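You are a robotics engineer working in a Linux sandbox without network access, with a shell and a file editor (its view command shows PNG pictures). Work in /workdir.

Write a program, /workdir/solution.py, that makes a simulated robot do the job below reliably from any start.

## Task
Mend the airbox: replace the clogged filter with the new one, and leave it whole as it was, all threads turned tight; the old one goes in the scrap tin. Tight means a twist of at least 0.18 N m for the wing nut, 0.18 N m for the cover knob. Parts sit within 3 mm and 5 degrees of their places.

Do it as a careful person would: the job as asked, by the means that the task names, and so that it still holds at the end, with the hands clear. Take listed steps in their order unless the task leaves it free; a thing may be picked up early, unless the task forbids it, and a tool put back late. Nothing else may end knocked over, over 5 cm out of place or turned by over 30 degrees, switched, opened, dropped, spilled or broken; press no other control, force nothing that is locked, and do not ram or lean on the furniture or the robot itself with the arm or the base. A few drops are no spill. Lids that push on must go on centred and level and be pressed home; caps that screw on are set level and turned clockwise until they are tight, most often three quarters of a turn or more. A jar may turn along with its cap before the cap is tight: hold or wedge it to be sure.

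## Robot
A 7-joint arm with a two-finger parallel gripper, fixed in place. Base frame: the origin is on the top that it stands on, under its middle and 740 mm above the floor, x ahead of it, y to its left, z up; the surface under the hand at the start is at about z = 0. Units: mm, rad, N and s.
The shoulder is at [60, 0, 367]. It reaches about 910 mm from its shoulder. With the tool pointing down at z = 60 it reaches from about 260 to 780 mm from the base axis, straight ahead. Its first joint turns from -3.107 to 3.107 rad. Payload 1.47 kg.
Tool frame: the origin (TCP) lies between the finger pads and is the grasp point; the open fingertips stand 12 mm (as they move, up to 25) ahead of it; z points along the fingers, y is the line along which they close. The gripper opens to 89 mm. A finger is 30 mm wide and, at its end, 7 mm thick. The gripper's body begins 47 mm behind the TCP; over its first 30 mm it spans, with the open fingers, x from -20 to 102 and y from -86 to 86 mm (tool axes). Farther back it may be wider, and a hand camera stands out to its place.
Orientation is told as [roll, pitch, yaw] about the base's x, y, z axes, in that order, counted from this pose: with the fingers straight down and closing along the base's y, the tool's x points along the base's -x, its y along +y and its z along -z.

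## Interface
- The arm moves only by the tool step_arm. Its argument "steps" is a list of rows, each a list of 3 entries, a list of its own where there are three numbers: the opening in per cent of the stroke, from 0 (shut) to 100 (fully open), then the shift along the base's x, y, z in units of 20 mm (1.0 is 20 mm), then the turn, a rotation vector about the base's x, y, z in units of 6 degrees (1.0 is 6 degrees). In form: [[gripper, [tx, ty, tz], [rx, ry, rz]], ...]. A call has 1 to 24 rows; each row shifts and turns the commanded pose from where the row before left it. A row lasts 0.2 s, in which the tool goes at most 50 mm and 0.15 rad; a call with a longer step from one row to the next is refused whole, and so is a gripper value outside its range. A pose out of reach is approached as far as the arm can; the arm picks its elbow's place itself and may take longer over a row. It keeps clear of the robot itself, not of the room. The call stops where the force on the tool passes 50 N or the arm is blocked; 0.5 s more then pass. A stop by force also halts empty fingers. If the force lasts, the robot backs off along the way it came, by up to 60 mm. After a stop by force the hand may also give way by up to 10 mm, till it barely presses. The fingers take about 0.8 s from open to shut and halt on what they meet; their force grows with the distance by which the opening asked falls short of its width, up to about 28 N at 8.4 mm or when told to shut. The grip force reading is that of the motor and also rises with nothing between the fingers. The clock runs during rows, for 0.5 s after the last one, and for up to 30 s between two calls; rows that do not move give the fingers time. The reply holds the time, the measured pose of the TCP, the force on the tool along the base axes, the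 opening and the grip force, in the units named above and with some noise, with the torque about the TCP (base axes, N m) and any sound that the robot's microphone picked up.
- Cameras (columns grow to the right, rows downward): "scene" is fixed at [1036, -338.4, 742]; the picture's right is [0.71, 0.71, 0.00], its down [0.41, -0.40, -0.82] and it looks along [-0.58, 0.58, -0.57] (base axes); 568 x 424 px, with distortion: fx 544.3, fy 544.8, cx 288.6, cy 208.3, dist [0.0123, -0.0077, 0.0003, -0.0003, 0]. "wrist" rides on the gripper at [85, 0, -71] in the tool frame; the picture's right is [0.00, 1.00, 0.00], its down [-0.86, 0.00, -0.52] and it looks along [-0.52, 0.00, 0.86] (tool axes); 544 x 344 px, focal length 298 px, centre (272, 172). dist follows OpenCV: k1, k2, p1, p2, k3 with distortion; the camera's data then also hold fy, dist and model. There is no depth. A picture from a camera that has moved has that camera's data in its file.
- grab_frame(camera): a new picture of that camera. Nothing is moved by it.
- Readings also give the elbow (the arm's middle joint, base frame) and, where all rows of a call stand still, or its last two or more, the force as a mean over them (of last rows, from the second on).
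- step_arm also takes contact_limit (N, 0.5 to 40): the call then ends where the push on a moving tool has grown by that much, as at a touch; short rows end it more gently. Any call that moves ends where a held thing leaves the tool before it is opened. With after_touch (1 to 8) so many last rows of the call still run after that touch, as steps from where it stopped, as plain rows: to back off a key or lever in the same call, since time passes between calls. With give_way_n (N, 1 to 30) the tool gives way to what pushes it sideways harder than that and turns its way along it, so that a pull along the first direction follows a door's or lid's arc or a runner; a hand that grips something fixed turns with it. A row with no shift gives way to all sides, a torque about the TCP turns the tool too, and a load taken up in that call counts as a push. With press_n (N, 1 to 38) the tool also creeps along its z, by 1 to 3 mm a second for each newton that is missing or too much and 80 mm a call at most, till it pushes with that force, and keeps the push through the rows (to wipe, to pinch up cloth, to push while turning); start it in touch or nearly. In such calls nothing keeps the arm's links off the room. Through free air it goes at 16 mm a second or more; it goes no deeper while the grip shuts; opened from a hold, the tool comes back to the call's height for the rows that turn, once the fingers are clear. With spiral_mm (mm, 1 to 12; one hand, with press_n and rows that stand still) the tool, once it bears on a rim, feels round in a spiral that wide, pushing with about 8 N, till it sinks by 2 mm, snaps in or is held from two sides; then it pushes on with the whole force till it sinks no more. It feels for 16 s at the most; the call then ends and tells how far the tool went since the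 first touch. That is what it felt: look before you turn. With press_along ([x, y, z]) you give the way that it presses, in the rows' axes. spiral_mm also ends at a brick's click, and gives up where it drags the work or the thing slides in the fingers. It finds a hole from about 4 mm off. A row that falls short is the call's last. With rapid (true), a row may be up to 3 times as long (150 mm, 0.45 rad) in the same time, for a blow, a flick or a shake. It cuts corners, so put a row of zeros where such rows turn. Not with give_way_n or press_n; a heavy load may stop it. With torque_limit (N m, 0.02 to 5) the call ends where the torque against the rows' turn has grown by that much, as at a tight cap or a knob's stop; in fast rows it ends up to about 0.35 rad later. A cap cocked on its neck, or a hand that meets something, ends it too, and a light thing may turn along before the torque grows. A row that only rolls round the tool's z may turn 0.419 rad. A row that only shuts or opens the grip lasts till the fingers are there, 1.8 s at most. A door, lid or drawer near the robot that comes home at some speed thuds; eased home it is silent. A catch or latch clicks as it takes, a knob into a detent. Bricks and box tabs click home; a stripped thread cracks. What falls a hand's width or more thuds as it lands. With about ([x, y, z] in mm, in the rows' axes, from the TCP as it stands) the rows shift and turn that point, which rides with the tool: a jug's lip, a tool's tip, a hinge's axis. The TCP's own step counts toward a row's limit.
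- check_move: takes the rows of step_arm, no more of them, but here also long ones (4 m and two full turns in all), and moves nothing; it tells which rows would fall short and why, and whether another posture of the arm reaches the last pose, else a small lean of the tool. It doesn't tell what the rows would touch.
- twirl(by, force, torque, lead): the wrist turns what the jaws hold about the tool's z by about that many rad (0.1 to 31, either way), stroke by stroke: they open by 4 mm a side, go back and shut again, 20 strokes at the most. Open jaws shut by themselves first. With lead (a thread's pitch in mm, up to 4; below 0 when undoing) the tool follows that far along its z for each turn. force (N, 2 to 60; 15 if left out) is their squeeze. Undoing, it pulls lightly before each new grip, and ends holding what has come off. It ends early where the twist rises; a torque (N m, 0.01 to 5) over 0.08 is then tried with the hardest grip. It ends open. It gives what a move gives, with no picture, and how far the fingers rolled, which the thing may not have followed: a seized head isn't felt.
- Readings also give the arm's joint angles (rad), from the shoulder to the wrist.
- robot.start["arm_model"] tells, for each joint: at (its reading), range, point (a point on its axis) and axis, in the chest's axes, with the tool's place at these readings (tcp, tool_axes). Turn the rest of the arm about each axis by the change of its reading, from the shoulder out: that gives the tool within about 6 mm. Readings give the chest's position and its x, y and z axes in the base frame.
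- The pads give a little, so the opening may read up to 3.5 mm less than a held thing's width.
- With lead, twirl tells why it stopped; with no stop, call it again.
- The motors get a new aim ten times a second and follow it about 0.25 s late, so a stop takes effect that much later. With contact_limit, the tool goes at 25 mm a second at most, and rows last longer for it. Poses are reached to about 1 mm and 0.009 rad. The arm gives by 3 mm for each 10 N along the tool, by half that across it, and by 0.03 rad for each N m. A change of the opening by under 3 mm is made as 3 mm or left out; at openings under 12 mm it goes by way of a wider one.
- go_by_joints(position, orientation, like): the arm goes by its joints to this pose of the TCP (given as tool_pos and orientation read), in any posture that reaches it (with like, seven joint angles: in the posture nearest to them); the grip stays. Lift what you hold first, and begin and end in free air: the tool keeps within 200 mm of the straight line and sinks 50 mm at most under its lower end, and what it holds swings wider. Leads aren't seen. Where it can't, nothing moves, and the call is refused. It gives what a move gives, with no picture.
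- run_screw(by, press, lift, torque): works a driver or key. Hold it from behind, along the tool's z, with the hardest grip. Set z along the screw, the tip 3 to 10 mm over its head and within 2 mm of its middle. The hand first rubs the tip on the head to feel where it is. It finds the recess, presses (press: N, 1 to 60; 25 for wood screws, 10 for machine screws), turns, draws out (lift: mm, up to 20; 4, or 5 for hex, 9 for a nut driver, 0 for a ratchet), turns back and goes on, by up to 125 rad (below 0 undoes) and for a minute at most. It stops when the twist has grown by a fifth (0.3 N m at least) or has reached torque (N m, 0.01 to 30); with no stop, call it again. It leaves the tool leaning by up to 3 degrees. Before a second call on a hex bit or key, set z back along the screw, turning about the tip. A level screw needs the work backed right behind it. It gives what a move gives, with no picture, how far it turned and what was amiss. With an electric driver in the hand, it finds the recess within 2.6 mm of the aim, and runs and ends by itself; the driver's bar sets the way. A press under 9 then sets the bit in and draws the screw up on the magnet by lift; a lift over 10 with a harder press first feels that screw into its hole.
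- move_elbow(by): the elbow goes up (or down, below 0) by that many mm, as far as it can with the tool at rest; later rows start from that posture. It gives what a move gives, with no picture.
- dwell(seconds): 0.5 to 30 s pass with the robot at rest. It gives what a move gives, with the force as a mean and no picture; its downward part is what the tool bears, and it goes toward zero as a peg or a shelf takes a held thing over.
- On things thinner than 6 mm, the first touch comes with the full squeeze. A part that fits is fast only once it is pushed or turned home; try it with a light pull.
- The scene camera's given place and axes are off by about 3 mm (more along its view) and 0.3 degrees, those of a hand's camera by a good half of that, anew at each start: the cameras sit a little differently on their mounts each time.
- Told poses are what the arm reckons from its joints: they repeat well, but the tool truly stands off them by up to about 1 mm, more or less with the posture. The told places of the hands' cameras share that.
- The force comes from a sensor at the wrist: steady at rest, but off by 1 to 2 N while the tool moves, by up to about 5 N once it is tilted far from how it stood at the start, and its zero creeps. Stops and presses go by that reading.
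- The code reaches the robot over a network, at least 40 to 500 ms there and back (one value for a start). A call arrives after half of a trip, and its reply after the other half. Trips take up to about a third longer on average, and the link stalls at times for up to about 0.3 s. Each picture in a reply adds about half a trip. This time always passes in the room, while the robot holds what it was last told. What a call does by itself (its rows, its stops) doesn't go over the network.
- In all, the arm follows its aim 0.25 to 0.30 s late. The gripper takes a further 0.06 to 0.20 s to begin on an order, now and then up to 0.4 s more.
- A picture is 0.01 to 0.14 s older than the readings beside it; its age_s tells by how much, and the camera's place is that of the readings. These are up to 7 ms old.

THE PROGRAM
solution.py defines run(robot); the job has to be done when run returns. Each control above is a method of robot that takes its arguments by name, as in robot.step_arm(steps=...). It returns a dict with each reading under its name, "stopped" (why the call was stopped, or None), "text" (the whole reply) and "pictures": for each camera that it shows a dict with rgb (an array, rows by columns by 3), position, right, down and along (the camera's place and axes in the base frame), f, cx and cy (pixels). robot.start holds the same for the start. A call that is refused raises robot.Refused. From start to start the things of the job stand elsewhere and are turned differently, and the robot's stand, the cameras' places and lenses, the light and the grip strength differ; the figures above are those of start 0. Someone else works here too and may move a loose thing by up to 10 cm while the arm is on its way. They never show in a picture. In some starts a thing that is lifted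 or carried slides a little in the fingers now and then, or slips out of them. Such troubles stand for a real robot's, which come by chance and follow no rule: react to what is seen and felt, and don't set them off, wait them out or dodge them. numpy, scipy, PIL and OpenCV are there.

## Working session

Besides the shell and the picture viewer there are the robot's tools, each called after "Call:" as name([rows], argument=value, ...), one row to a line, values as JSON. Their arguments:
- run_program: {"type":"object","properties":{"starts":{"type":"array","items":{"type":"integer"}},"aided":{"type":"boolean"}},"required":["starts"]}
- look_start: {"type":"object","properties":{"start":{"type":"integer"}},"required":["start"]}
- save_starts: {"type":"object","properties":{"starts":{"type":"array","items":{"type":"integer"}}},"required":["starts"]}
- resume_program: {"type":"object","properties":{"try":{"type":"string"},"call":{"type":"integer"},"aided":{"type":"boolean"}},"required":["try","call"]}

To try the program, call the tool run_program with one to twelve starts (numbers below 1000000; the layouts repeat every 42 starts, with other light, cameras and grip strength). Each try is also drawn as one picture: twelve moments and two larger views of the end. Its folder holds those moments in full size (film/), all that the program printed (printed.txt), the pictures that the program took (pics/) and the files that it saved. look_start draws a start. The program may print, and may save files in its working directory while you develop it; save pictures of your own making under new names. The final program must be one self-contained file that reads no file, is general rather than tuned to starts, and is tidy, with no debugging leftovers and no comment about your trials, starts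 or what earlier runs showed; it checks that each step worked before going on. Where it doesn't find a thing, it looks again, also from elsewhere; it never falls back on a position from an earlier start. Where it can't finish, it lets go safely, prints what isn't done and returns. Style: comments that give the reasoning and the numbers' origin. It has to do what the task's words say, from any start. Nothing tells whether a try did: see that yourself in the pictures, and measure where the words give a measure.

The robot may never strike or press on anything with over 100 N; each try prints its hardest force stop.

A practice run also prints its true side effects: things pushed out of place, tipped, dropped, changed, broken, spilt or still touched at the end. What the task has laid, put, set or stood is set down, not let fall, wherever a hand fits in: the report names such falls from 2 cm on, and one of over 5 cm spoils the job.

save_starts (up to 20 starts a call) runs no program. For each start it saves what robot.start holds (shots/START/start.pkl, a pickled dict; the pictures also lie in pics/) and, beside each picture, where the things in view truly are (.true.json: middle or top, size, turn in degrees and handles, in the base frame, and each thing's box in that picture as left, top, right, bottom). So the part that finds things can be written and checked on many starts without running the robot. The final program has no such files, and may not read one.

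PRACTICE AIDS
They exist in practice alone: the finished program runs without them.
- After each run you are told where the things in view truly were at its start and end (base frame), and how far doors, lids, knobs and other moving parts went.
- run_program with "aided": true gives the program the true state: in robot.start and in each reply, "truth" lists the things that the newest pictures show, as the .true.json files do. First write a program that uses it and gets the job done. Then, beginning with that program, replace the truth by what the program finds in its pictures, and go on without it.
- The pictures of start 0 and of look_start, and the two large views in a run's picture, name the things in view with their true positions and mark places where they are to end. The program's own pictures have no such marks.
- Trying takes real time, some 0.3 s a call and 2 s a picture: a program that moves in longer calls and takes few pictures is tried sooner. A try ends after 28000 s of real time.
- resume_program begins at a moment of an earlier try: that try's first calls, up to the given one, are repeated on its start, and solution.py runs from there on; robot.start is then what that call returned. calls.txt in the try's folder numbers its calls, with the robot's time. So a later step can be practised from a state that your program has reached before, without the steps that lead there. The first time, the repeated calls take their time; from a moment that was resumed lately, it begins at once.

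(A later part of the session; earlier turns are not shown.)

```bash
cd /workdir && cat src/20_view.py src/30_find.py src/35_fallen.py
```

```text
# ---------------------------------------------------------------- pictures

def finger_reach(width):
    """How far the fingertips stand ahead of the TCP at an opening.

    The fingers swing on 55 mm links, which gives the stated 12 mm when open
    and 25 mm when nearly shut.
    """
    return math.sqrt(55 ** 2 - (width / 2 - 8.9) ** 2) - 30


class Plan:
    """A square, level patch of the room on a grid: rows run along y, columns along x."""

    def __init__(self, centre, half, step):
        self.centre, self.step = np.array(centre[:2], float), step
        self.n = int(round(half / step))
        line = np.arange(-self.n, self.n + 1) * step
        self.x, self.y = np.meshgrid(self.centre[0] + line, self.centre[1] + line)

    def points(self, z):
        return np.dstack([self.x, self.y, np.full_like(self.x, z)])

    def distance(self, xy):
        return np.hypot(self.x - xy[0], self.y - xy[1])

    def best(self, score):
        """Place and value of a map's highest cell."""
        i = np.unravel_index(np.argmax(score), score.shape)
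        return np.array([self.x[i], self.y[i]]), float(score[i])

    def ring(self, radius, width):
        """Weights round a circle, adding up to 1, and the direction of each from the middle."""
        patch = Plan((0, 0), radius + 2.5 * width, self.step)
        weights = np.exp(-0.5 * ((patch.distance((0, 0)) - radius) / width) ** 2)
        return weights / weights.sum(), np.arctan2(patch.y, patch.x)


class View:
    """One picture with its camera.

    `mount` corrects the told pose of the camera: a shift and a rotation vector,
    both in the camera's own axes. `hand` is (TCP, tool axes, opening) for the
    wrist camera, so that the fingers can be masked out. `wood` is the colour of
    the bench, if that is known.
    """

    def __init__(self, picture, mount=np.zeros(6), hand=None, wood=None):
        self.picture, self.hand, self.wood = picture, hand, wood
        self.rgb = np.asarray(picture["rgb"], np.float32)
        told = np.array([picture[k] for k in ("right", "down", "along")], float)
        self.origin = np.array(picture["position"], float) + mount[:3] @ told
        self.axes = Rotation.from_rotvec(mount[3:]).as_matrix() @ told
        self.clear = np.ones(self.rgb.shape[:2], np.float32)
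        if hand is not None:
            self.mask_fingers(*hand)

    def corrected(self, mount, wood=None):
        return View(self.picture, mount, self.hand, wood)

    def mask_fingers(self, tcp, axes, width):
        tip = finger_reach(width)
        # Two boxes a side, 1.5 mm oversize: the pad, and the wider link behind it.
        for side in (-1, 1):
            for thick, front, back in ((9, tip + 1.5, -20), (16, tip - 12, -30), (44, tip - 38, -45)):
                self.mask([tcp + axes @ [x, side * y, z] for x in (-16.5, 16.5)
                           for y in (width / 2 - 1, width / 2 + thick) for z in (front, back)])

    def mask(self, corners):
        """Leave out what lies behind the convex body with these corners."""
        u, v = self.project(np.array(corners))
        hull = cv2.convexHull(np.round(np.c_[u, v]).astype(np.int32))
        cv2.fillConvexPoly(self.clear, hull, 0)

    def project(self, points):
        p = self.picture
        c = (points - self.origin) @ self.axes.T
        depth = np.maximum(c[..., 2], 1)
        x, y = np.clip(c[..., 0] / depth, -3, 3), np.clip(c[..., 1] / depth, -3, 3)
        if p.get("dist") is not None:
            k1, k2, p1, p2, k3 = p["dist"]
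            rr = np.minimum(x * x + y * y, 1.5)
            k = 1 + rr * (k1 + rr * (k2 + rr * k3))
            x, y = (x * k + 2 * p1 * x * y + p2 * (rr + 2 * x * x),
                    y * k + 2 * p2 * x * y + p1 * (rr + 2 * y * y))
        return p["cx"] - 0.5 + p["f"] * x, p["cy"] - 0.5 + p.get("fy", p["f"]) * y

    def sample(self, points, image=None):
        """The picture's (or a like-sized map's) values at a 2-D array of points, and which are seen."""
        u, v = (a.astype(np.float32) for a in self.project(points))
        values = cv2.remap(self.rgb if image is None else image, u, v, cv2.INTER_LINEAR,
                           borderMode=cv2.BORDER_REPLICATE)
        return values, cv2.remap(self.clear, u, v, cv2.INTER_LINEAR) > 0.99

    @cached_property
    def logs(self):
        """Logarithms of red and of the ratios green to red and blue to red."""
        r, g, b = np.log(cv2.GaussianBlur(self.rgb, (0, 0), 0.8) + 4).transpose(2, 0, 1)
        return np.dstack([r, g - r, b - r])

    @cached_property
    def tone(self):
        """The same, less those of bare bench, which takes out exposure and colour cast."""
        return self.logs - (wood_colour([self]) if self.wood is None else self.wood)

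    @cached_property
    def shades(self):
        """Three measures that are 0 for wood.

        Hue is above 0 for yellow, below for red and 0 for greys; black is high for dark
        greys, but not for shadows, which keep the wood's colour.
        """
        red, green, blue = self.tone.transpose(2, 0, 1)
        return {"light": red.copy(), "hue": green - 0.35 * blue, "black": blue - 0.6 * red}


def wood_colour(views):
    """Wood fills most of any wide view, and is the one large surface with far less blue than red."""
    pixels = np.concatenate([v.logs[v.clear > 0] for v in views])
    wood = (pixels[:, 2] < -0.5) & (abs(pixels[:, 1] + 0.38) < 0.28)
    return np.median(pixels[wood] if wood.sum() > 500 else pixels, axis=0)


# ---------------------------------------------------------------- finding things

# Seen from above, the parts are level circles: (radius, height), the hole first.
CIRCLES = {KNOB: [(3.2, 19)], COVER: [(3.5, 103), (19.7, 103)], SEAL: [(3.2, 12), (7.3, 12)],
           NUT: [(4, 12), (8.3, 12)], LID: [(4.1, 23), (60.3, 9)],
           OLD_FILTER: [(35, 46), (58, 46)], NEW_FILTER: [(35, 46), (58, 46)]}
# Shades along other circles: (radius, height, shade, a value that fails, a value that passes).
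TINTS = {KNOB: [(12, 19, "light", -0.25, -0.5), (27, 0, "light", -0.9, -0.6), (9, 19, "hue", 0.25, 0.12)],
         COVER: [(radius, z, "light", -0.2, -0.45) for radius, z in ((12, 103), (69, 66), (69, 20))],
         SEAL: [(5.3, 12, "hue", -0.12, -0.3)],
         NUT: [(6, 12, "hue", 0.02, 0.1)],
         LID: [(40, 9, "light", -0.9, -0.6)],
         OLD_FILTER: [(46, 46, "hue", -0.02, -0.1), (46, 46, "hue", -0.31, -0.24)],
         NEW_FILTER: [(46, 46, "hue", -0.13, -0.24), (46, 46, "light", -0.75, -0.45)]}


def convolve(image, kernel):
    return cv2.filter2D(np.float32(image), -1, np.float32(kernel), borderType=cv2.BORDER_CONSTANT)


def edges(tone, knee):
    """A picture's edges as complex numbers; those steeper than `knee`, in tone for each cell, count about fully.

    An edge's direction is doubled, so that it counts whichever side is the darker.
    """
    slope = (cv2.Sobel(tone, cv2.CV_32F, 1, 0) + 1j * cv2.Sobel(tone, cv2.CV_32F, 0, 1)) / 8
    edge = (slope ** 2).sum(axis=2)
    return edge / (abs(edge) + knee ** 2)


def edge_map(view, plan, z, knee=0.06):
    """The edges on a level plane, with the knee given for each mm, and which places are seen."""
    tone, seen = view.sample(plan.points(z), view.logs)
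    seen = cv2.erode(np.uint8(seen), np.ones((3, 3)))
    return edges(tone, knee * plan.step) * seen, seen


def outline_map(edge, seen, weights, normal):
    """For each place, the share of an outline round it that lies on edges running its way."""
    along = convolve(edge.real, weights * np.cos(2 * normal)) + convolve(edge.imag, weights * np.sin(2 * normal))
    return along / np.maximum(convolve(seen, weights), 0.5)


def rim_map(view, plan, radius, z, knee=0.06):
    return outline_map(*edge_map(view, plan, z, knee), *plan.ring(radius, max(0.5, 0.7 * plan.step)))


def tint_map(view, plan, radius, z, shade, fails, passes):
    """For each place, how well a circle round it has a shade."""
    tone, seen = view.sample(plan.points(z), view.shades[shade])
    weights, _ = plan.ring(radius, plan.step)
    return convolve(ramp(tone, fails, passes) * seen, weights) / np.maximum(convolve(seen, weights), 0.5)


def hole_map(view, plan, radius, z):
    """For each place, how much darker it is than the darkest side of a circle just outside the radius."""
    red, seen = view.sample(plan.points(z), view.shades["light"])
    weights, angle = plan.ring(radius + 2, 0.7)
    sides = [weights * np.maximum(np.cos(angle - k * PI / 3) - 0.5, 0) for k in range(6)]
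    around = np.min([convolve(red, side / side.sum()) for side in sides], axis=0)
    return (around - convolve(red, plan.ring(0, radius / 2.5)[0])) * (convolve(seen, weights) > 0.99)


def part_scores(view, plan, part, floor=0):
    """How well each place fits a part that stands upright on a floor, from 0 to 1."""
    score = 1
    for radius, z in CIRCLES[part]:
        score = score * ramp(rim_map(view, plan, radius, floor + z), 0.15, 0.65)
        if radius < 5:
            score = score * ramp(hole_map(view, plan, radius, floor + z), 0.2, 0.7)
    for radius, z, *shade in TINTS[part]:
        score = score * ramp(tint_map(view, plan, radius, floor + z, *shade), 0.3, 0.8)
    return score


def centre_of(view, part, xy, floor, reach=3):
    """The middle of a part that is within reach of xy, to a fraction of a mm, and how well it fits."""
    plan = Plan(xy, CIRCLES[part][-1][0] + reach + 3, 0.4)
    fit = np.mean([rim_map(view, plan, radius, floor + z, 0.15) for radius, z in CIRCLES[part]], axis=0)
    fit *= plan.distance(xy) < reach
    weights = np.maximum(fit - 0.9 * fit.max(), 0) + 1e-12
    return np.array([np.average(line, weights=weights) for line in (plan.x, plan.y)]), float(fit.max())


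def wing_scores(view, xy, floor):
    """For each degree of yaw, how much brass lies where the nut's wings then would."""
    yaws = np.radians(np.arange(180))
    ways = np.c_[np.cos(yaws), np.sin(yaws), 0 * yaws]
    hue, seen = view.sample(np.array([at(xy, floor + z) + side * radius * ways for side in (-1, 1)
                                      for radius, z in ((12, 12), (14, 14), (16, 15), (18, 17))]), view.shades["hue"])
    brass = (ramp(hue, 0.03, 0.2) * seen).mean(axis=0)
    return np.mean([np.roll(brass, k) for k in range(-4, 5)], axis=0)


def find_tin(views, plan, empty=True):
    """How well the scrap tin fits at best, and its block: a square rim, round a yellow label while it is empty."""
    edge, seen = (sum(maps) for maps in zip(*(edge_map(view, plan, TIN_RIM, 0.03) for view in views)))
    label = np.max([tint_map(view, plan, 10, TIN_FLOOR, "hue", 0.08, 0.2) for view in views], axis=0)
    patch, fits = Plan((0, 0), 1.5 * TIN_HALF, plan.step), []
    for yaw in np.radians(np.arange(0, 90, 2)):
        u, v = (abs(patch.points(0)[..., :2] @ unit(yaw + side)) for side in (0, PI / 2))
        # The rim is straight but for the last 15 mm of each side.
        weights = np.exp(-0.5 * ((np.maximum(u, v) - TIN_HALF) / 1.5) ** 2) * (np.minimum(u, v) < TIN_HALF - 15)
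        fit = outline_map(edge, seen, weights / weights.sum(), yaw + (v > u) * PI / 2)
        xy, score = plan.best(fit * (0.5 + 0.5 * ramp(label, 0.1, 0.4)) if empty else fit)
        fits.append((score, Block(xy, 0, TIN_RIM, (TIN_HALF, TIN_HALF), yaw)))
    return max(fits, key=lambda fit: fit[0])


def airbox_scores(view, plan):
    """How well each place fits the closed airbox: a dark drum with lighter things round it."""
    red = view.shades["light"]
    away = np.arctan2(plan.y - view.origin[1], plan.x - view.origin[0])
    steep = np.arctan2(view.origin[2] - 140, plan.distance(view.origin))

    def tone(radius, angle, z):
        return view.sample(np.dstack([plan.x + radius * np.cos(away + angle),
                                      plan.y + radius * np.sin(away + angle), z + 0 * away]), red)

    def mean(values):
        count = sum(seen for _, seen in values)
        return sum(v * seen for v, seen in values) / np.maximum(count, 0.8 * len(values))

    inside = [tone(r, a, z) for z in (80, 135) for r in (30, 60) for a in np.arange(8) * PI / 4]
    # The outline: both flanks, and the far half of the shoulder (radius 20, 50 mm from the axis).
    pairs = [[tone(70 + d, a, z) for d in (-8, 8)] for a in (-PI / 2, PI / 2) for z in (85, 105, 125)]
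    for a in np.linspace(-PI / 2, PI / 2, 9):
        lean = np.arctan2(np.sin(steep), np.cos(steep) * math.cos(a))
        pairs.append([tone(50 + r * np.sin(lean), a, 137 + r * np.cos(lean)) for r in (12, 28)])
    dark = mean([(ramp(v, -0.2, -0.6), seen) for v, seen in inside])
    edge = mean([(ramp(o - i, 0.05, 0.45), si & so) for (i, si), (o, so) in pairs])
    return dark ** 2 * edge


def calibrate(views, axis):
    """The airbox's axis and the error of the camera's mount, from the knob's socket as seen from all sides.

    The nearest views come first. The axis comes out in the arm's own reckoning, which is what
    the moves need. Returns None if the socket is not there.
    """
    (radius, height), = CIRCLES[KNOB]
    top, sightings, reach = KNOB.seat + height, [], 30
    for view in views:
        plan = Plan(axis, reach + 8, 0.5)
        xy, depth = plan.best(hole_map(view, plan, radius, top) * (plan.distance(axis) < reach))
        xy, fit = centre_of(view, KNOB, xy, KNOB.seat)
        if depth > 0.3 and fit > 0.5:
            sightings.append((view, view.project(at(xy, top))))
            axis, reach = xy, 10

    def misfit(x):
        # Each term is scaled by its scatter: 0.4 px, 2 mm and 0.003 rad for the mount, 0.5 mm in height.
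        pixels = [np.subtract(view.corrected(x[:6]).project(x[6:]), seen) for view, seen in sightings]
        return np.r_[np.ravel(pixels) / 0.4, x[:3] / 2, x[3:6] / 0.003, (x[8] - top) / 0.5]

    if len(sightings) >= 4:
        fit = least_squares(misfit, np.r_[np.zeros(6), axis, top], loss="soft_l1", f_scale=2)
        if np.median(abs(fit.fun)) < 2:
            return fit.x[6:8], fit.x[:6]
    return None


# ---------------------------------------------------------------- fallen parts

def drum(radius, *heights):
    return np.array([at(radius * unit(k * PI / 8), z) for k in range(16) for z in heights])


BOSS = 11  # radius of the boss under the knob
WING = np.array([(x, y, z) for x in (-1.5, 1.5)
                 for y, z in ((8, 2), (12, 2), (19, 8), (20, 16), (18, 19), (13.5, 18), (8, 11))])
# The small parts topple when they fall. pieces: convex bodies that make up the part.
# rests: the ways in which it can lie, as (spin about its axis, tilt). colour: as in TINTS.
Shape = namedtuple("Shape", "pieces rests colour")
SHAPES = {KNOB: Shape([drum(BOSS, 0, 5), drum(15.5, 5, 19)], [(0, PI / 2)], ("black", 0.5, 0.9)),
          SEAL: Shape([drum(7.5, 0, 12)], [(0, PI / 2)], ("hue", -0.12, -0.3)),
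          NUT: Shape([drum(8.3, 0, 12), WING, WING * [1, -1, 1]],
                     [(0, 0), (-0.44, PI / 2), (0.44, PI / 2), (0, 2.32), (0, PI)], ("hue", 0.05, 0.18))}
Lie = namedtuple("Lie", "xy floor tilt azimuth")  # the part's top leans towards the azimuth


def colour_map(view, plan, part, z):
    """How much each place on a level plane has a small part's colour, and which places are seen."""
    shade, fails, passes = SHAPES[part].colour
    tone, seen = view.sample(plan.points(z), view.shades[shade])
    return ramp(tone, fails, passes) * seen, seen


def blob_scores(view, plan, part, floor):
    """For each place, how far it is a patch of a small part's colour that stands alone."""
    colour, _ = colour_map(view, plan, part, floor + part.height / 2)
    inside, around = (convolve(colour, plan.ring(*ring)[0]) for ring in ((0, 4), (part.radius + 14, 2)))
    return inside * ramp(around, 0.6, 0.1)


def lie_of(views, part, xy, floor):
    """How a small part near xy lies, from pictures taken all round it; None if it is not there."""
    plan = Plan(xy, 60, 1)
    near = plan.distance(xy) < 25
    place, score = plan.best(np.mean([part_scores(view, plan, part, floor) for view in views], axis=0) * near)
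    if score > 0.5:
        # Upside down the knob shows a hole too, but with the boss's rim round it: 0.5 or more against 0.2.
        boss = np.median([rim_map(view, plan, BOSS, floor + part.height) for view in views], axis=0)
        return Lie(place, floor, PI * (part is KNOB and boss[plan.distance(place) < 2].max() > 0.35), 0)
    # On the bench other brass things reach 0.68; on the airbox there are none.
    fit, lie = silhouette_fit(views, part, plan, floor)
    return lie if fit > (0.5 if floor else 0.7) else None


def silhouette_fit(views, part, plan, floor):
    """The lie near a plan's middle whose silhouettes overlap most with the part's colour, and by how much."""
    xy, patch, z = plan.centre, Plan((0, 0), part.radius + 12, 1), floor + part.height / 2
    colours = [colour_map(view, plan, part, z) for view in views]
    area = sum(convolve(colour, patch.distance((0, 0)) < patch.n) for colour, _ in colours)
    fits = []
    for (spin, tilt), azimuth in product(SHAPES[part].rests, np.arange(36) * PI / 18):
        turn = Rotation.from_euler("zyz", [spin, tilt, azimuth])
        pieces = [turn.apply(piece - [0, 0, part.height / 2]) for piece in SHAPES[part].pieces]
        middle = at(xy, floor - np.vstack(pieces)[:, 2].min())
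        both, either = 0, area + 1
        for view, (colour, seen) in zip(views, colours):
            silhouette = np.zeros(patch.x.shape, np.uint8)
            for piece in pieces:
                rays = piece + middle - view.origin
                cells = (view.origin + rays * (z - view.origin[2]) / rays[:, 2:])[:, :2] - xy + patch.n
                cv2.fillConvexPoly(silhouette, cv2.convexHull(np.int32(np.round(16 * cells))), 1, shift=4)
            both, either = both + convolve(colour, silhouette), either + convolve(seen, silhouette)
        place, score = plan.best(2 * both / either * (plan.distance(xy) < 25))
        fits.append((score, Lie(place, floor, tilt, azimuth)))
    return max(fits, key=lambda fit: fit[0])


# The wide parts come to lean on things, at any angle.
Lean = namedtuple("Lean", "top normal")  # the middle of the part's top, and its axis
LID_BOSS = (17, 23)  # a circle as in CIRCLES; without it the lid looks much the same upside down


def lean_scores(views, edge_maps, part, tops, normals):
    """How well each of many leans fits a wide part: its circles, hole and shades, in the views that face it."""
    across = np.cross(normals, [0.6, 0, -0.8])
    across /= np.linalg.norm(across, axis=1, keepdims=True)
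    spokes = np.stack([math.cos(a) * across + math.sin(a) * np.cross(normals, across)
                       for a in np.arange(16) * PI / 8], axis=1)
    facing = [((v.origin - tops) * normals).sum(axis=1) > 0.3 * np.linalg.norm(v.origin - tops, axis=1) for v in views]

    def circle(radius, z):
        return (tops + (z - part.height) * normals)[:, None] + radius * spokes

    def mean(samples):
        total, count = sum(f * np.mean([value * seen, seen], axis=2) for (value, seen), f in zip(samples, facing))
        return total / np.maximum(count, 1)

    def rim(view, edge_map, radius, z):
        u, v = view.project(circle(radius, z))
        tangent = np.roll(u + 1j * v, 1, axis=1) - np.roll(u + 1j * v, -1, axis=1)
        edge, seen = view.sample(circle(radius, z), edge_map)
        return -((edge @ [1, 1j]) * np.exp(-2j * np.angle(tangent))).real, seen

    def hole(view, _, radius, z):
        (inner, _), (outer, seen) = (view.sample(circle(r, z), view.shades["light"]) for r in (radius / 3, radius + 3))
        return (np.sort(outer)[:, 2:3] - inner) / 1.5, seen

    def tint(view, radius, z, shade, fails, passes):
        tone, seen = view.sample(circle(radius, z), view.shades[shade])
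        return ramp(tone, fails, passes), seen

    fits = [mean((hole if radius < 5 else rim)(*pair, radius, z) for pair in zip(views, edge_maps))
            for radius, z in CIRCLES[part] + [LID_BOSS] * (part is LID)]
    fits += [ramp(mean(tint(view, *circle_tint) for view in views), 0.3, 1) for circle_tint in TINTS[part]]
    return np.prod(np.clip(fits, 0, 1) + 0.02, axis=0)


def lean_of(views, part, xy, reach):
    """How well a wide part within reach of xy fits at best, and its lean.

    Random leans, half of them resting on the bench and half on something higher, are thinned
    out and improved by random steps, on pictures that are less and less blurred.
    """
    random, count = np.random.default_rng(0), 400000
    tilts, azimuths = 1.65 * np.sqrt(random.random(count)), random.uniform(-PI, PI, count)
    normals = np.c_[np.sin(tilts) * np.cos(azimuths), np.sin(tilts) * np.sin(azimuths), np.cos(tilts)]
    lowest = random.uniform(-130, 130, count).clip(min=0)
    tops = np.c_[xy + random.uniform(-reach, reach, (count, 2)),
                 lowest + part.radius * np.sin(tilts) + part.height * np.cos(tilts)]
    for blur, keep, rounds in ((3, 3000, 15), (2, 600, 30), (1, 120, 40), (0.5, 30, 40)):
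        maps = [edges(cv2.GaussianBlur(view.logs, (0, 0), blur), 0.05 / math.hypot(blur, 1)) for view in views]
        score = partial(lean_scores, views, [np.dstack([m.real, m.imag]) for m in maps], part)
        scores = np.concatenate([*map(score, np.array_split(tops, 20), np.array_split(normals, 20))])
        best = np.argsort(-scores)[:keep]
        tops, normals, scores = tops[best], normals[best], scores[best]
        for _ in range(rounds):
            shifted, turned = random.normal(tops, 0.8 * blur), random.normal(normals, 0.025 * blur)
            turned /= np.linalg.norm(turned, axis=1, keepdims=True)
            tried = score(shifted, turned)
            better = tried > scores
            tops[better], normals[better], scores[better] = shifted[better], turned[better], tried[better]
    best = np.argmax(scores)
    return scores[best], Lean(tops[best], normals[best])
```

```bash
cd /workdir && cat src/40_room.py src/50_scout.py
```

```text
# ---------------------------------------------------------------- free space

def outside(a, b):
    """Distance from a corner, given the distances beyond its two faces; below 0 inside."""
    return np.hypot(np.maximum(a, 0), np.maximum(b, 0)) + np.minimum(np.maximum(a, b), 0)


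class Block(namedtuple("Block", "xy radius top half yaw", defaults=((0, 0), 0.0))):
    """An upright block with rounded corners; with no half sides it is a cylinder."""

    def distance(self, points):
        offset = points[..., :2] - self.xy
        return outside(abs(offset @ unit(self.yaw)) - self.half[0],
                       abs(offset @ unit(self.yaw + PI / 2)) - self.half[1]) - self.radius


STAND = Block((0, 40), 0, 100, (140, 185))  # the plate that the robot stands on, taken generously
AIRBOX = ["airbox", "stud"]  # its two blocks
BENCH_RADIUS = 430  # farther from the airbox, wooden walls cannot be told from the bench


def hand_balls(width):
    """The hand as balls (x, y, z, radius) in the tool's axes, from the robot's description."""
    balls = [(80, 0, -75, 28), (0, 0, -110, 48), (0, 0, -175, 55), (0, 0, -247, 65)]
    for side in (-1, 1):
        balls += [(x, side * (width / 2 + 3), finger_reach(width) - 6, 6) for x in (-9, 9)]
        balls += [(0, side * (width / 2 + 20), -22, 20), (0, side * 55, -75, 32)]
    return np.array(balls, float)


def bare_bench(view):
    """A map of the pixels that show bare bench: wide, wood-coloured patches with no sharp edge."""
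    tone = cv2.GaussianBlur(view.tone, (0, 0), 1)
    slope = np.hypot(cv2.Sobel(tone, cv2.CV_32F, 1, 0), cv2.Sobel(tone, cv2.CV_32F, 0, 1)) / 8
    # The grain changes by up to half as much from pixel to pixel.
    smooth = (slope < [0.05, 0.025, 0.04]).all(axis=2)
    red, green, blue = tone.transpose(2, 0, 1)
    # Sheen makes wood nearly as pale as paper; so a patch is judged by its median as well.
    maybe = smooth & (view.clear > 0) & (red > -1.1) & (abs(green) < 0.28) & (abs(blue + 0.1) < 0.48)
    count, labels, stats, _ = cv2.connectedComponentsWithStats(
        cv2.morphologyEx(maybe.astype(np.uint8), cv2.MORPH_OPEN, np.ones((5, 5))), connectivity=4)
    bare = np.zeros(labels.shape, np.uint8)
    for i in range(1, count):
        if stats[i, cv2.CC_STAT_AREA] > 1500 and np.median(blue[labels == i]) < 0.17:
            bare[labels == i] = 1
    # Growing by two pixels gives back what the edges' blur took, and closes specks.
    return cv2.dilate(bare, np.ones((5, 5))).astype(np.float32)


class Room:
    """What is in the way: known things as blocks, and all else that was not seen to be bare bench."""

    def __init__(self, axis, views, blocks):
        self.axis, self.plan = axis, Plan(axis, BENCH_RADIUS + 120, 4)
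        self.blocks = {"stand": STAND, **blocks}
        self.barred = []  # poses to which the hand did not get
        free = np.zeros(self.plan.x.shape, bool)
        for view in views:
            bare, seen = view.sample(self.plan.points(0), bare_bench(view))
            free |= seen & (bare > 0.9)
        # Bench is seen past a narrow thing from one side or another. Those that could be
        # taken for one of the small parts are marked by their colour.
        for part in SHAPES:
            colour, seen = (sum(maps) for maps in zip(*(colour_map(view, self.plan, part, 8) for view in views)))
            free &= cv2.dilate(np.uint8(colour > 0.6 * seen), np.ones((5, 5))) == 0
        # Known things may go away, so their places count as bench, shadows included.
        for block in blocks.values():
            free |= block.distance(self.plan.points(0)) < 30
        far = self.plan.distance(axis) > BENCH_RADIUS
        # Of other things only the outline is known. Narrow ones are taken to be low, and those
        # over 45 mm across to be as tall as the leaflet, but for the stand's deep shadow.
        other = ~free & ~far & (STAND.distance(self.plan.points(0)) > 75)
        disc = cv2.getStructuringElement(cv2.MORPH_ELLIPSE, (11, 11))
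        wide = cv2.morphologyEx(other.astype(np.uint8), cv2.MORPH_OPEN, disc) > 0
        self.unknown = [(self.distance_map(~free), 25), (self.distance_map(wide | far), 270)]

    def distance_map(self, taken):
        outside, inside = (cv2.distanceTransform(m.astype(np.uint8), cv2.DIST_L2, 5) for m in (~taken, taken))
        return (outside - inside) * self.plan.step

    def clearance(self, points, ignore=()):
        """Distance of points from the nearest thing."""
        cell = np.round((points[..., :2] - self.plan.centre) / self.plan.step).astype(int) + self.plan.n
        cell = np.clip(cell, 0, 2 * self.plan.n)
        things = [(side[cell[..., 1], cell[..., 0]], top) for side, top in self.unknown if "unknown" not in ignore]
        things += [(b.distance(points), b.top) for name, b in self.blocks.items() if name not in ignore]
        return np.min([outside(side, points[..., 2] - top) for side, top in things], axis=0)

    def hand_clearance(self, pose, width, ignore=()):
        balls = hand_balls(width)
        centres = pose.tcp[..., None, :] + balls[:, :3] @ pose.axes.T
        return (self.clearance(centres, ignore) - balls[:, 3]).min(axis=-1)

    def merit(self, pose, width, ignore=()):
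        """How good a pose is, as mm of room for hand and forearm; 35 is as good as any."""
        bars = sum(np.linalg.norm(p.tcp - pose.tcp) < 20 and (p.turn * pose.turn.inv()).magnitude() < 0.6
                   for p in self.barred)
        _, wrist, ahead = posture(pose)
        arm = self.clearance(wrist - np.outer([0, 70, 140], ahead)).min() - 55
        over_bench = (pose.tcp + pose.axes @ [102, 0, -47])[2]  # the camera's lowest corner
        return min(self.hand_clearance(pose, width, ignore), arm, over_bench, 70 * ease(pose) - 20, 35) - 40 * bars

    def merit_along(self, way, width, ignore):
        """The merit of the worst of some poses in a tight place, where 5 mm of room will do.

        Known things come first; unknown ones may well be lower than they are taken to be.
        """
        known, unknown = (min(self.merit(pose, width, ignore + more) for pose in way) for more in (["unknown"], []))
        return min(known, 5) + min(unknown, 0) / 20

    def place(self, part, xy):
        self.blocks[part.name] = Block(xy, part.radius, part.height)

    def stack_up(self, parts):
        """Note which parts are on the airbox."""
        top = max([SPIGOT_TOP] + [part.seat + part.height for part in parts if part.radius > NUT.radius])
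        self.blocks["airbox"] = self.blocks["airbox"]._replace(top=top)

    def free_spot(self, part):
        """The best place for a part to wait: how much room it has there, and where it is."""
        spots = Plan(self.axis, BENCH_RADIUS, 10).points(0).reshape(-1, 3)
        floor = self.clearance(spots, [part.name]) - part.radius
        spots, floor = spots[floor >= min(5, floor.max())], floor[floor >= min(5, floor.max())]
        hand = np.sort([self.hand_clearance(Pose(spots + [0, 0, part.hold], yaw), part.opening, [part.name])
                        for yaw in np.arange(12) * PI / 6], axis=0)[-5]
        # On the way there the hand's body is higher than the leaflet; the part and the fingers' links must pass it.
        way = np.min([self.clearance(at(self.axis, 200) + t * (spots - at(self.axis, 0)), AIRBOX)
                      for t in (0.4, 0.6, 0.8, 1)], axis=0) - max(part.radius, 60)
        radii = np.arange(250, 801, 10)
        easy = [min(ease(Pose(at(SHOULDER[:2] + [r, 0], z + part.hold), -PI)) for z in (0, STUD_TOP + 15))
                for r in radii]
        easy = np.interp(np.linalg.norm(spots[:, :2] - SHOULDER[:2], axis=1), radii, easy, -1, -1)
        swing = LEFT_LIMIT - np.arctan2(spots[:, 1], spots[:, 0] - SHOULDER[0])
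        room = np.min([floor, 1.5 * hand, 3 * way, 90 * easy - 15, 150 * swing], axis=0)
        # Room counts up to 35 mm; beyond that, nearer the airbox is better, being farther from the bench's edge.
        best = np.argmax(room.clip(max=35) - 0.08 * np.linalg.norm(spots[:, :2] - self.axis, axis=1))
        return room[best], spots[best, :2]

    def share_out(self, orders):
        """Spots for all parts, chosen in the first of the orders that leaves each 22 mm of room, else in the best."""
        plans = []
        for order in orders:
            trial, spots, least = copy(self), {}, 22
            trial.blocks = dict(self.blocks)
            for part in order:
                room, spots[part] = trial.free_spot(part)
                trial.place(part, spots[part])
                least = min(least, room)
            plans.append((least, spots))
        least, spots = max(plans, key=lambda plan: plan[0])
        if least < 0:
            raise Trouble("there is no room on the bench for the parts")
        return spots

    def room_to_pitch(self, part, pitch):
        """A pose on free bench with the hand pitched, and room to get there from upright; None if there is none."""
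        spots = Plan(self.axis, BENCH_RADIUS, 20).points(0).reshape(-1, 3)
        floor = self.clearance(spots, [part.name])
        places, floor, options = spots[floor > 30] + [0, 0, 26], floor[floor > 30], []
        for yaw in np.arange(24) * PI / 12:
            rooms = np.minimum(self.hand_clearance(Pose(places, yaw, pitch), part.opening, [part.name]), floor / 2)
            options += [(room, Pose(tcp, wound(tcp, yaw), pitch)) for tcp, room in zip(places, rooms) if room > 0]
        for _, pose in sorted(options, key=lambda option: -option[0]):
            upright = pose._replace(pitch=0).at_height(STUD_TOP + 45)
            way = [pose] + [pose.at_height(80).towards(upright, t) for t in (0, 0.25, 0.5, 1)]
            if all(ease(p) > 0.3 and self.merit(p, part.opening, [part.name]) > 0 for p in way):
                return pose
        return None


# ---------------------------------------------------------------- moving about and looking

TRAVEL_Z = 240  # empty fingers pass 25 mm over the closed airbox
ABOVE_ALL = 300  # and here over the leaflet, which is 265 mm high
FOUND = 0.45  # of a score of 1; other things with a hole stay under this once they are marked down
LEAN_FOUND = 0.18  # the same for a leaning part, whose score is not scaled up; a lid upside down gets 0.11


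class Grip(namedtuple("Grip", "side pitch")):
    """A way to hold a part: by its middle, or a filter by its wall, which is at 43.3 mm to one side."""

    def pose(self, xy, z, yaw):
        # The pads' patch of contact, 9.5 mm ahead of the TCP, is to lie at the wall's mid line.
        offset = 9.5 * math.sin(self.pitch) * unit(yaw) + self.side * 43.3 * unit(yaw + PI / 2)
        return Pose(at(xy + offset, z), yaw, self.pitch)

    def poses(self, xy, z, yaw=0.0, period=PI / 12):
        """All poses within the wrist's range whose yaw is `yaw` and a whole number of periods."""
        middle = yaw_for(xy, 0)
        count = int(PI / period) + 1
        yaws = middle + wrap(yaw - middle, period) + period * np.arange(-count, count + 1)
        return [self.pose(xy, z, y) for y in yaws if abs(y - middle) < 2.8]


UPRIGHT = Grip(0, 0.0)


def within_reach(xy, far=650):
    """The nearest place over which the upright hand can turn freely, high up."""
    way = xy - SHOULDER[:2]
    return SHOULDER[:2] + way * np.clip(np.linalg.norm(way), 320, far) / np.linalg.norm(way)


class Scout:
    """Takes the hand's camera about the room, and finds things with it."""

    def __init__(self, robot):
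        self.scene, self.arm = View(robot.start["pictures"]["scene"]), Arm(robot)
        self.mount, self.wood = np.zeros(6), None
        self.axis = self.room = None

    def travel(self, pose, z=TRAVEL_Z):
        """Go up, and across until over a pose."""
        arm = self.arm
        if arm.pose.tcp[2] < z - 2:
            arm.move(arm.pose.at_height(z))
        if not pose.pitch and abs(arm.pose.pitch) < 0.02:
            turn = yaw_for(arm.pose.tcp, yaw_for(pose.tcp, pose.yaw)) - arm.pose.yaw
            if abs(turn) > 0.8:
                arm.roll(turn)
                arm.tidy_elbow()
        arm.fly(pose.at_height(z))

    def best_pose(self, poses, width, ignore):
        """The pose with most room, also for the way to it; of equals, the least turn from here."""
        def score(pose):
            merit = min(self.room.merit(p, width, ignore) for p in (pose, pose.at_height(TRAVEL_Z)))
            hard = bool(pose.pitch) and not easy_way(self.arm.pose, pose, TRAVEL_Z)
            return merit - 2 * abs(pose.yaw - self.arm.pose.yaw) - 50 * hard
        return max(poses, key=score)

    def look(self):
        """A picture from the hand, after a row of rest, since it may be 0.14 s older than its pose."""
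        arm = self.arm
        arm.rest()
        picture = arm.robot.grab_frame(camera="wrist")["pictures"]["wrist"]
        return View(picture, self.mount, (arm.tcp, arm.axes, arm.width), self.wood)

    def look_at(self, xy):
        """A picture of a place from travelling height, and from short of it: the camera sees little behind itself."""
        poses = [Pose(at(within_reach(xy - 50 * unit(p.yaw)), TRAVEL_Z), p.yaw) for p in UPRIGHT.poses(xy, TRAVEL_Z)]
        self.travel(self.best_pose([p for p in poses if (xy - p.tcp[:2]) @ unit(p.yaw) > 30], 89, []))
        self.arm.open_to(89)
        return self.look()

    def look_round(self, xy, z):
        """Four pictures from over a place, a quarter turn apart."""
        arm = self.arm
        way = math.copysign(1, arm.reading["joint angles"][6])
        self.travel(Pose(at(xy, z), yaw_for(xy, way * 0.75 * PI)), max(z, ABOVE_ALL))
        arm.move(arm.pose.at_height(z))
        views = [self.look()]
        for _ in range(3):
            arm.roll(way * PI / 2)
            views.append(self.look())
        return views

    def look_closely(self, xy, floor):
        """Pictures of a place from three sides, each from as low as there is room for the hand."""
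        centre, views = within_reach(xy, 700), []
        for roll in sorted((-2, 0, 2), reverse=self.arm.reading["joint angles"][6] > 0):
            high = Pose(at(centre, max(TRAVEL_Z, floor + 80)), yaw_for(centre, roll))
            self.travel(high, high.tcp[2])
            self.arm.open_to(89)
            # The camera's axis meets the tool's 69 mm ahead of the TCP.
            lower = map(high.at_height, np.arange(floor + 80, high.tcp[2], 40))
            self.arm.move(next((pose for pose in lower if self.room.merit(pose, 89) > 10), high))
            views.append(self.look())
        return views

    def viewpoints(self, xy):
        """Ever wider looks for something that should be at xy: (views, the patch to search)."""
        if self.room:
            yield [self.look_at(xy)], (xy, 190)
        for centre in [xy] + [self.axis + 150 * unit(k * PI / 2) for k in range(4)]:
            yield self.look_round(within_reach(centre), ABOVE_ALL), (centre, 340)

    def survey(self):
        """Find the airbox, then the new filter, the tin and the free bench around it."""
        self.arm.open_to(89)
        for guess in self.airbox_guesses():
            high = self.look_round(within_reach(guess, 600), 400)
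            self.wood = wood_colour(high)
            plan = Plan(guess, 120, 4)
            guess, score = plan.best(np.mean([airbox_scores(v.corrected(self.mount, self.wood), plan) for v in high], axis=0))
            found = score > 0.3 and calibrate(self.look_round(guess, TRAVEL_Z) + high, guess)
            if found:
                break
        else:
            raise Trouble("the airbox was not found")
        self.axis, self.mount = found
        high = [view.corrected(self.mount, self.wood) for view in high]
        first = [(high, (self.axis, BENCH_RADIUS))]
        xy = self.search_part(NEW_FILTER, chain(first, self.viewpoints(self.axis)))
        if xy is None:
            raise Trouble("the new filter was not found")
        tin = self.search_tin(chain(first, self.viewpoints(self.axis)))
        self.room = Room(self.axis, high, {"airbox": Block(self.axis, 78, COVER.seat + COVER.height),
                                           "stud": Block(self.axis, 5, KNOB.seat + KNOB.height),
                                           NEW_FILTER.name: Block(xy, NEW_FILTER.radius, NEW_FILTER.height),
                                           "tin": tin})

    def airbox_guesses(self):
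        """Places that look like the airbox. The scene camera suggests where the hand's camera looks first."""
        plan = Plan(SHOULDER, 800, 10)
        bearing = np.arctan2(plan.y, plan.x - SHOULDER[0])
        reach = (plan.distance(SHOULDER) > 250) & (abs(bearing) < LEFT_LIMIT)
        hint = (airbox_scores(self.scene, plan) + 0.01) * reach
        while hint.any():
            towards = bearing.flat[np.argmax(hint)]
            # Swing round on a circle well inside the room's walls, with the camera facing outwards.
            now = math.atan2(self.arm.tcp[1], self.arm.tcp[0] - SHOULDER[0])
            for angle in np.linspace(now, min(towards, 1.6), math.ceil(abs(towards - now) / 0.7) + 1)[1:]:
                xy = SHOULDER[:2] + 380 * unit(angle)
                self.arm.fly(Pose(at(xy, 400), yaw_for(xy, math.copysign(2.5, self.arm.reading["joint angles"][6]))))
            score = airbox_scores(self.look(), plan) * reach
            guess, best = plan.best((score + hint) * (score > 0.35))
            if best:
                yield guess
            hint *= abs(bearing - towards) > 0.4

    def search_part(self, part, looks):
        """Where a part stands on the bench, from the first of the looks that shows it."""
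        for views, patch in looks:
            plan = Plan(*patch, 1.5 if part in FILTERS else 1)
            score = np.max([part_scores(view, plan, part) for view in views], axis=0)
            if self.room:
                score *= np.where(self.room.clearance(plan.points(0), [part.name]) > 0, 1, 0.6)
            xy, best = plan.best(score)
            if best > FOUND:
                return xy
        return None

    def search_fallen(self, part):
        """How a small part lies, by a close look at each lone patch of its colour."""
        # The nut and the seal are carried over the lid, and may also lodge on the stud's end.
        perches, tried = () if part is KNOB else ((STUD_TOP - 7, 10), (LID_TOP, LID.radius)), []
        for views, patch in self.viewpoints(self.room.blocks[part.name].xy):
            plan = Plan(*patch, 1)
            floors = [(0, self.room.clearance(plan.points(0), [part.name]) > 0)]
            for floor, allowed in floors + [(z, plan.distance(self.axis) < radius) for z, radius in perches]:
                score = allowed * np.max([scores(view, plan, part, floor) for view in views
                                          for scores in (blob_scores, part_scores)], axis=0)
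                for xy in (xy for xy, z in tried if z == floor):
                    score *= plan.distance(xy) > 20
                xy, best = plan.best(score)
                lie = best > FOUND and lie_of(self.look_closely(xy, floor), part, xy, floor)
                if lie:
                    return lie
                tried += [(xy, floor)] * (best > FOUND)
        return None

    def search_askew(self, part):
        """How a wide part lies, made sure of by a second look from in front of its top."""
        for views, patch in self.viewpoints(self.room.blocks[part.name].xy):
            xy = self.search_part(part, [(views, patch)])
            score, lean = lean_of(views, part, *patch) if xy is None else (1, Lean(at(xy, part.height), UP))
            if score > LEAN_FOUND / 2:
                views = self.look_round(within_reach(lean.top[:2] + 120 * lean.normal[:2]), ABOVE_ALL)
                score, lean = lean_of(views, part, lean.top[:2], 60)
                if score > LEAN_FOUND:
                    return lean
        return None

    @staticmethod
    def search_tin(looks):
        for views, patch in looks:
            score, tin = find_tin(views, Plan(*patch, 2))
            if score > 0.55:
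                return tin
        raise Trouble("the scrap tin was not found")

    def wings_on_stud(self):
        """The yaw of the nut's wings, from two sides, as the seal and the stud may hide one."""
        pose = self.best_pose(UPRIGHT.poses(self.axis, STUD_TOP + 33), 89, AIRBOX)
        self.travel(pose)
        self.arm.open_to(89)
        self.arm.move(pose)
        scores = wing_scores(self.look(), self.axis, NUT.seat)
        self.arm.roll(math.copysign(PI / 2, self.arm.reading["joint angles"][6]))
        return math.radians(np.argmax(scores + wing_scores(self.look(), self.axis, NUT.seat)))
```

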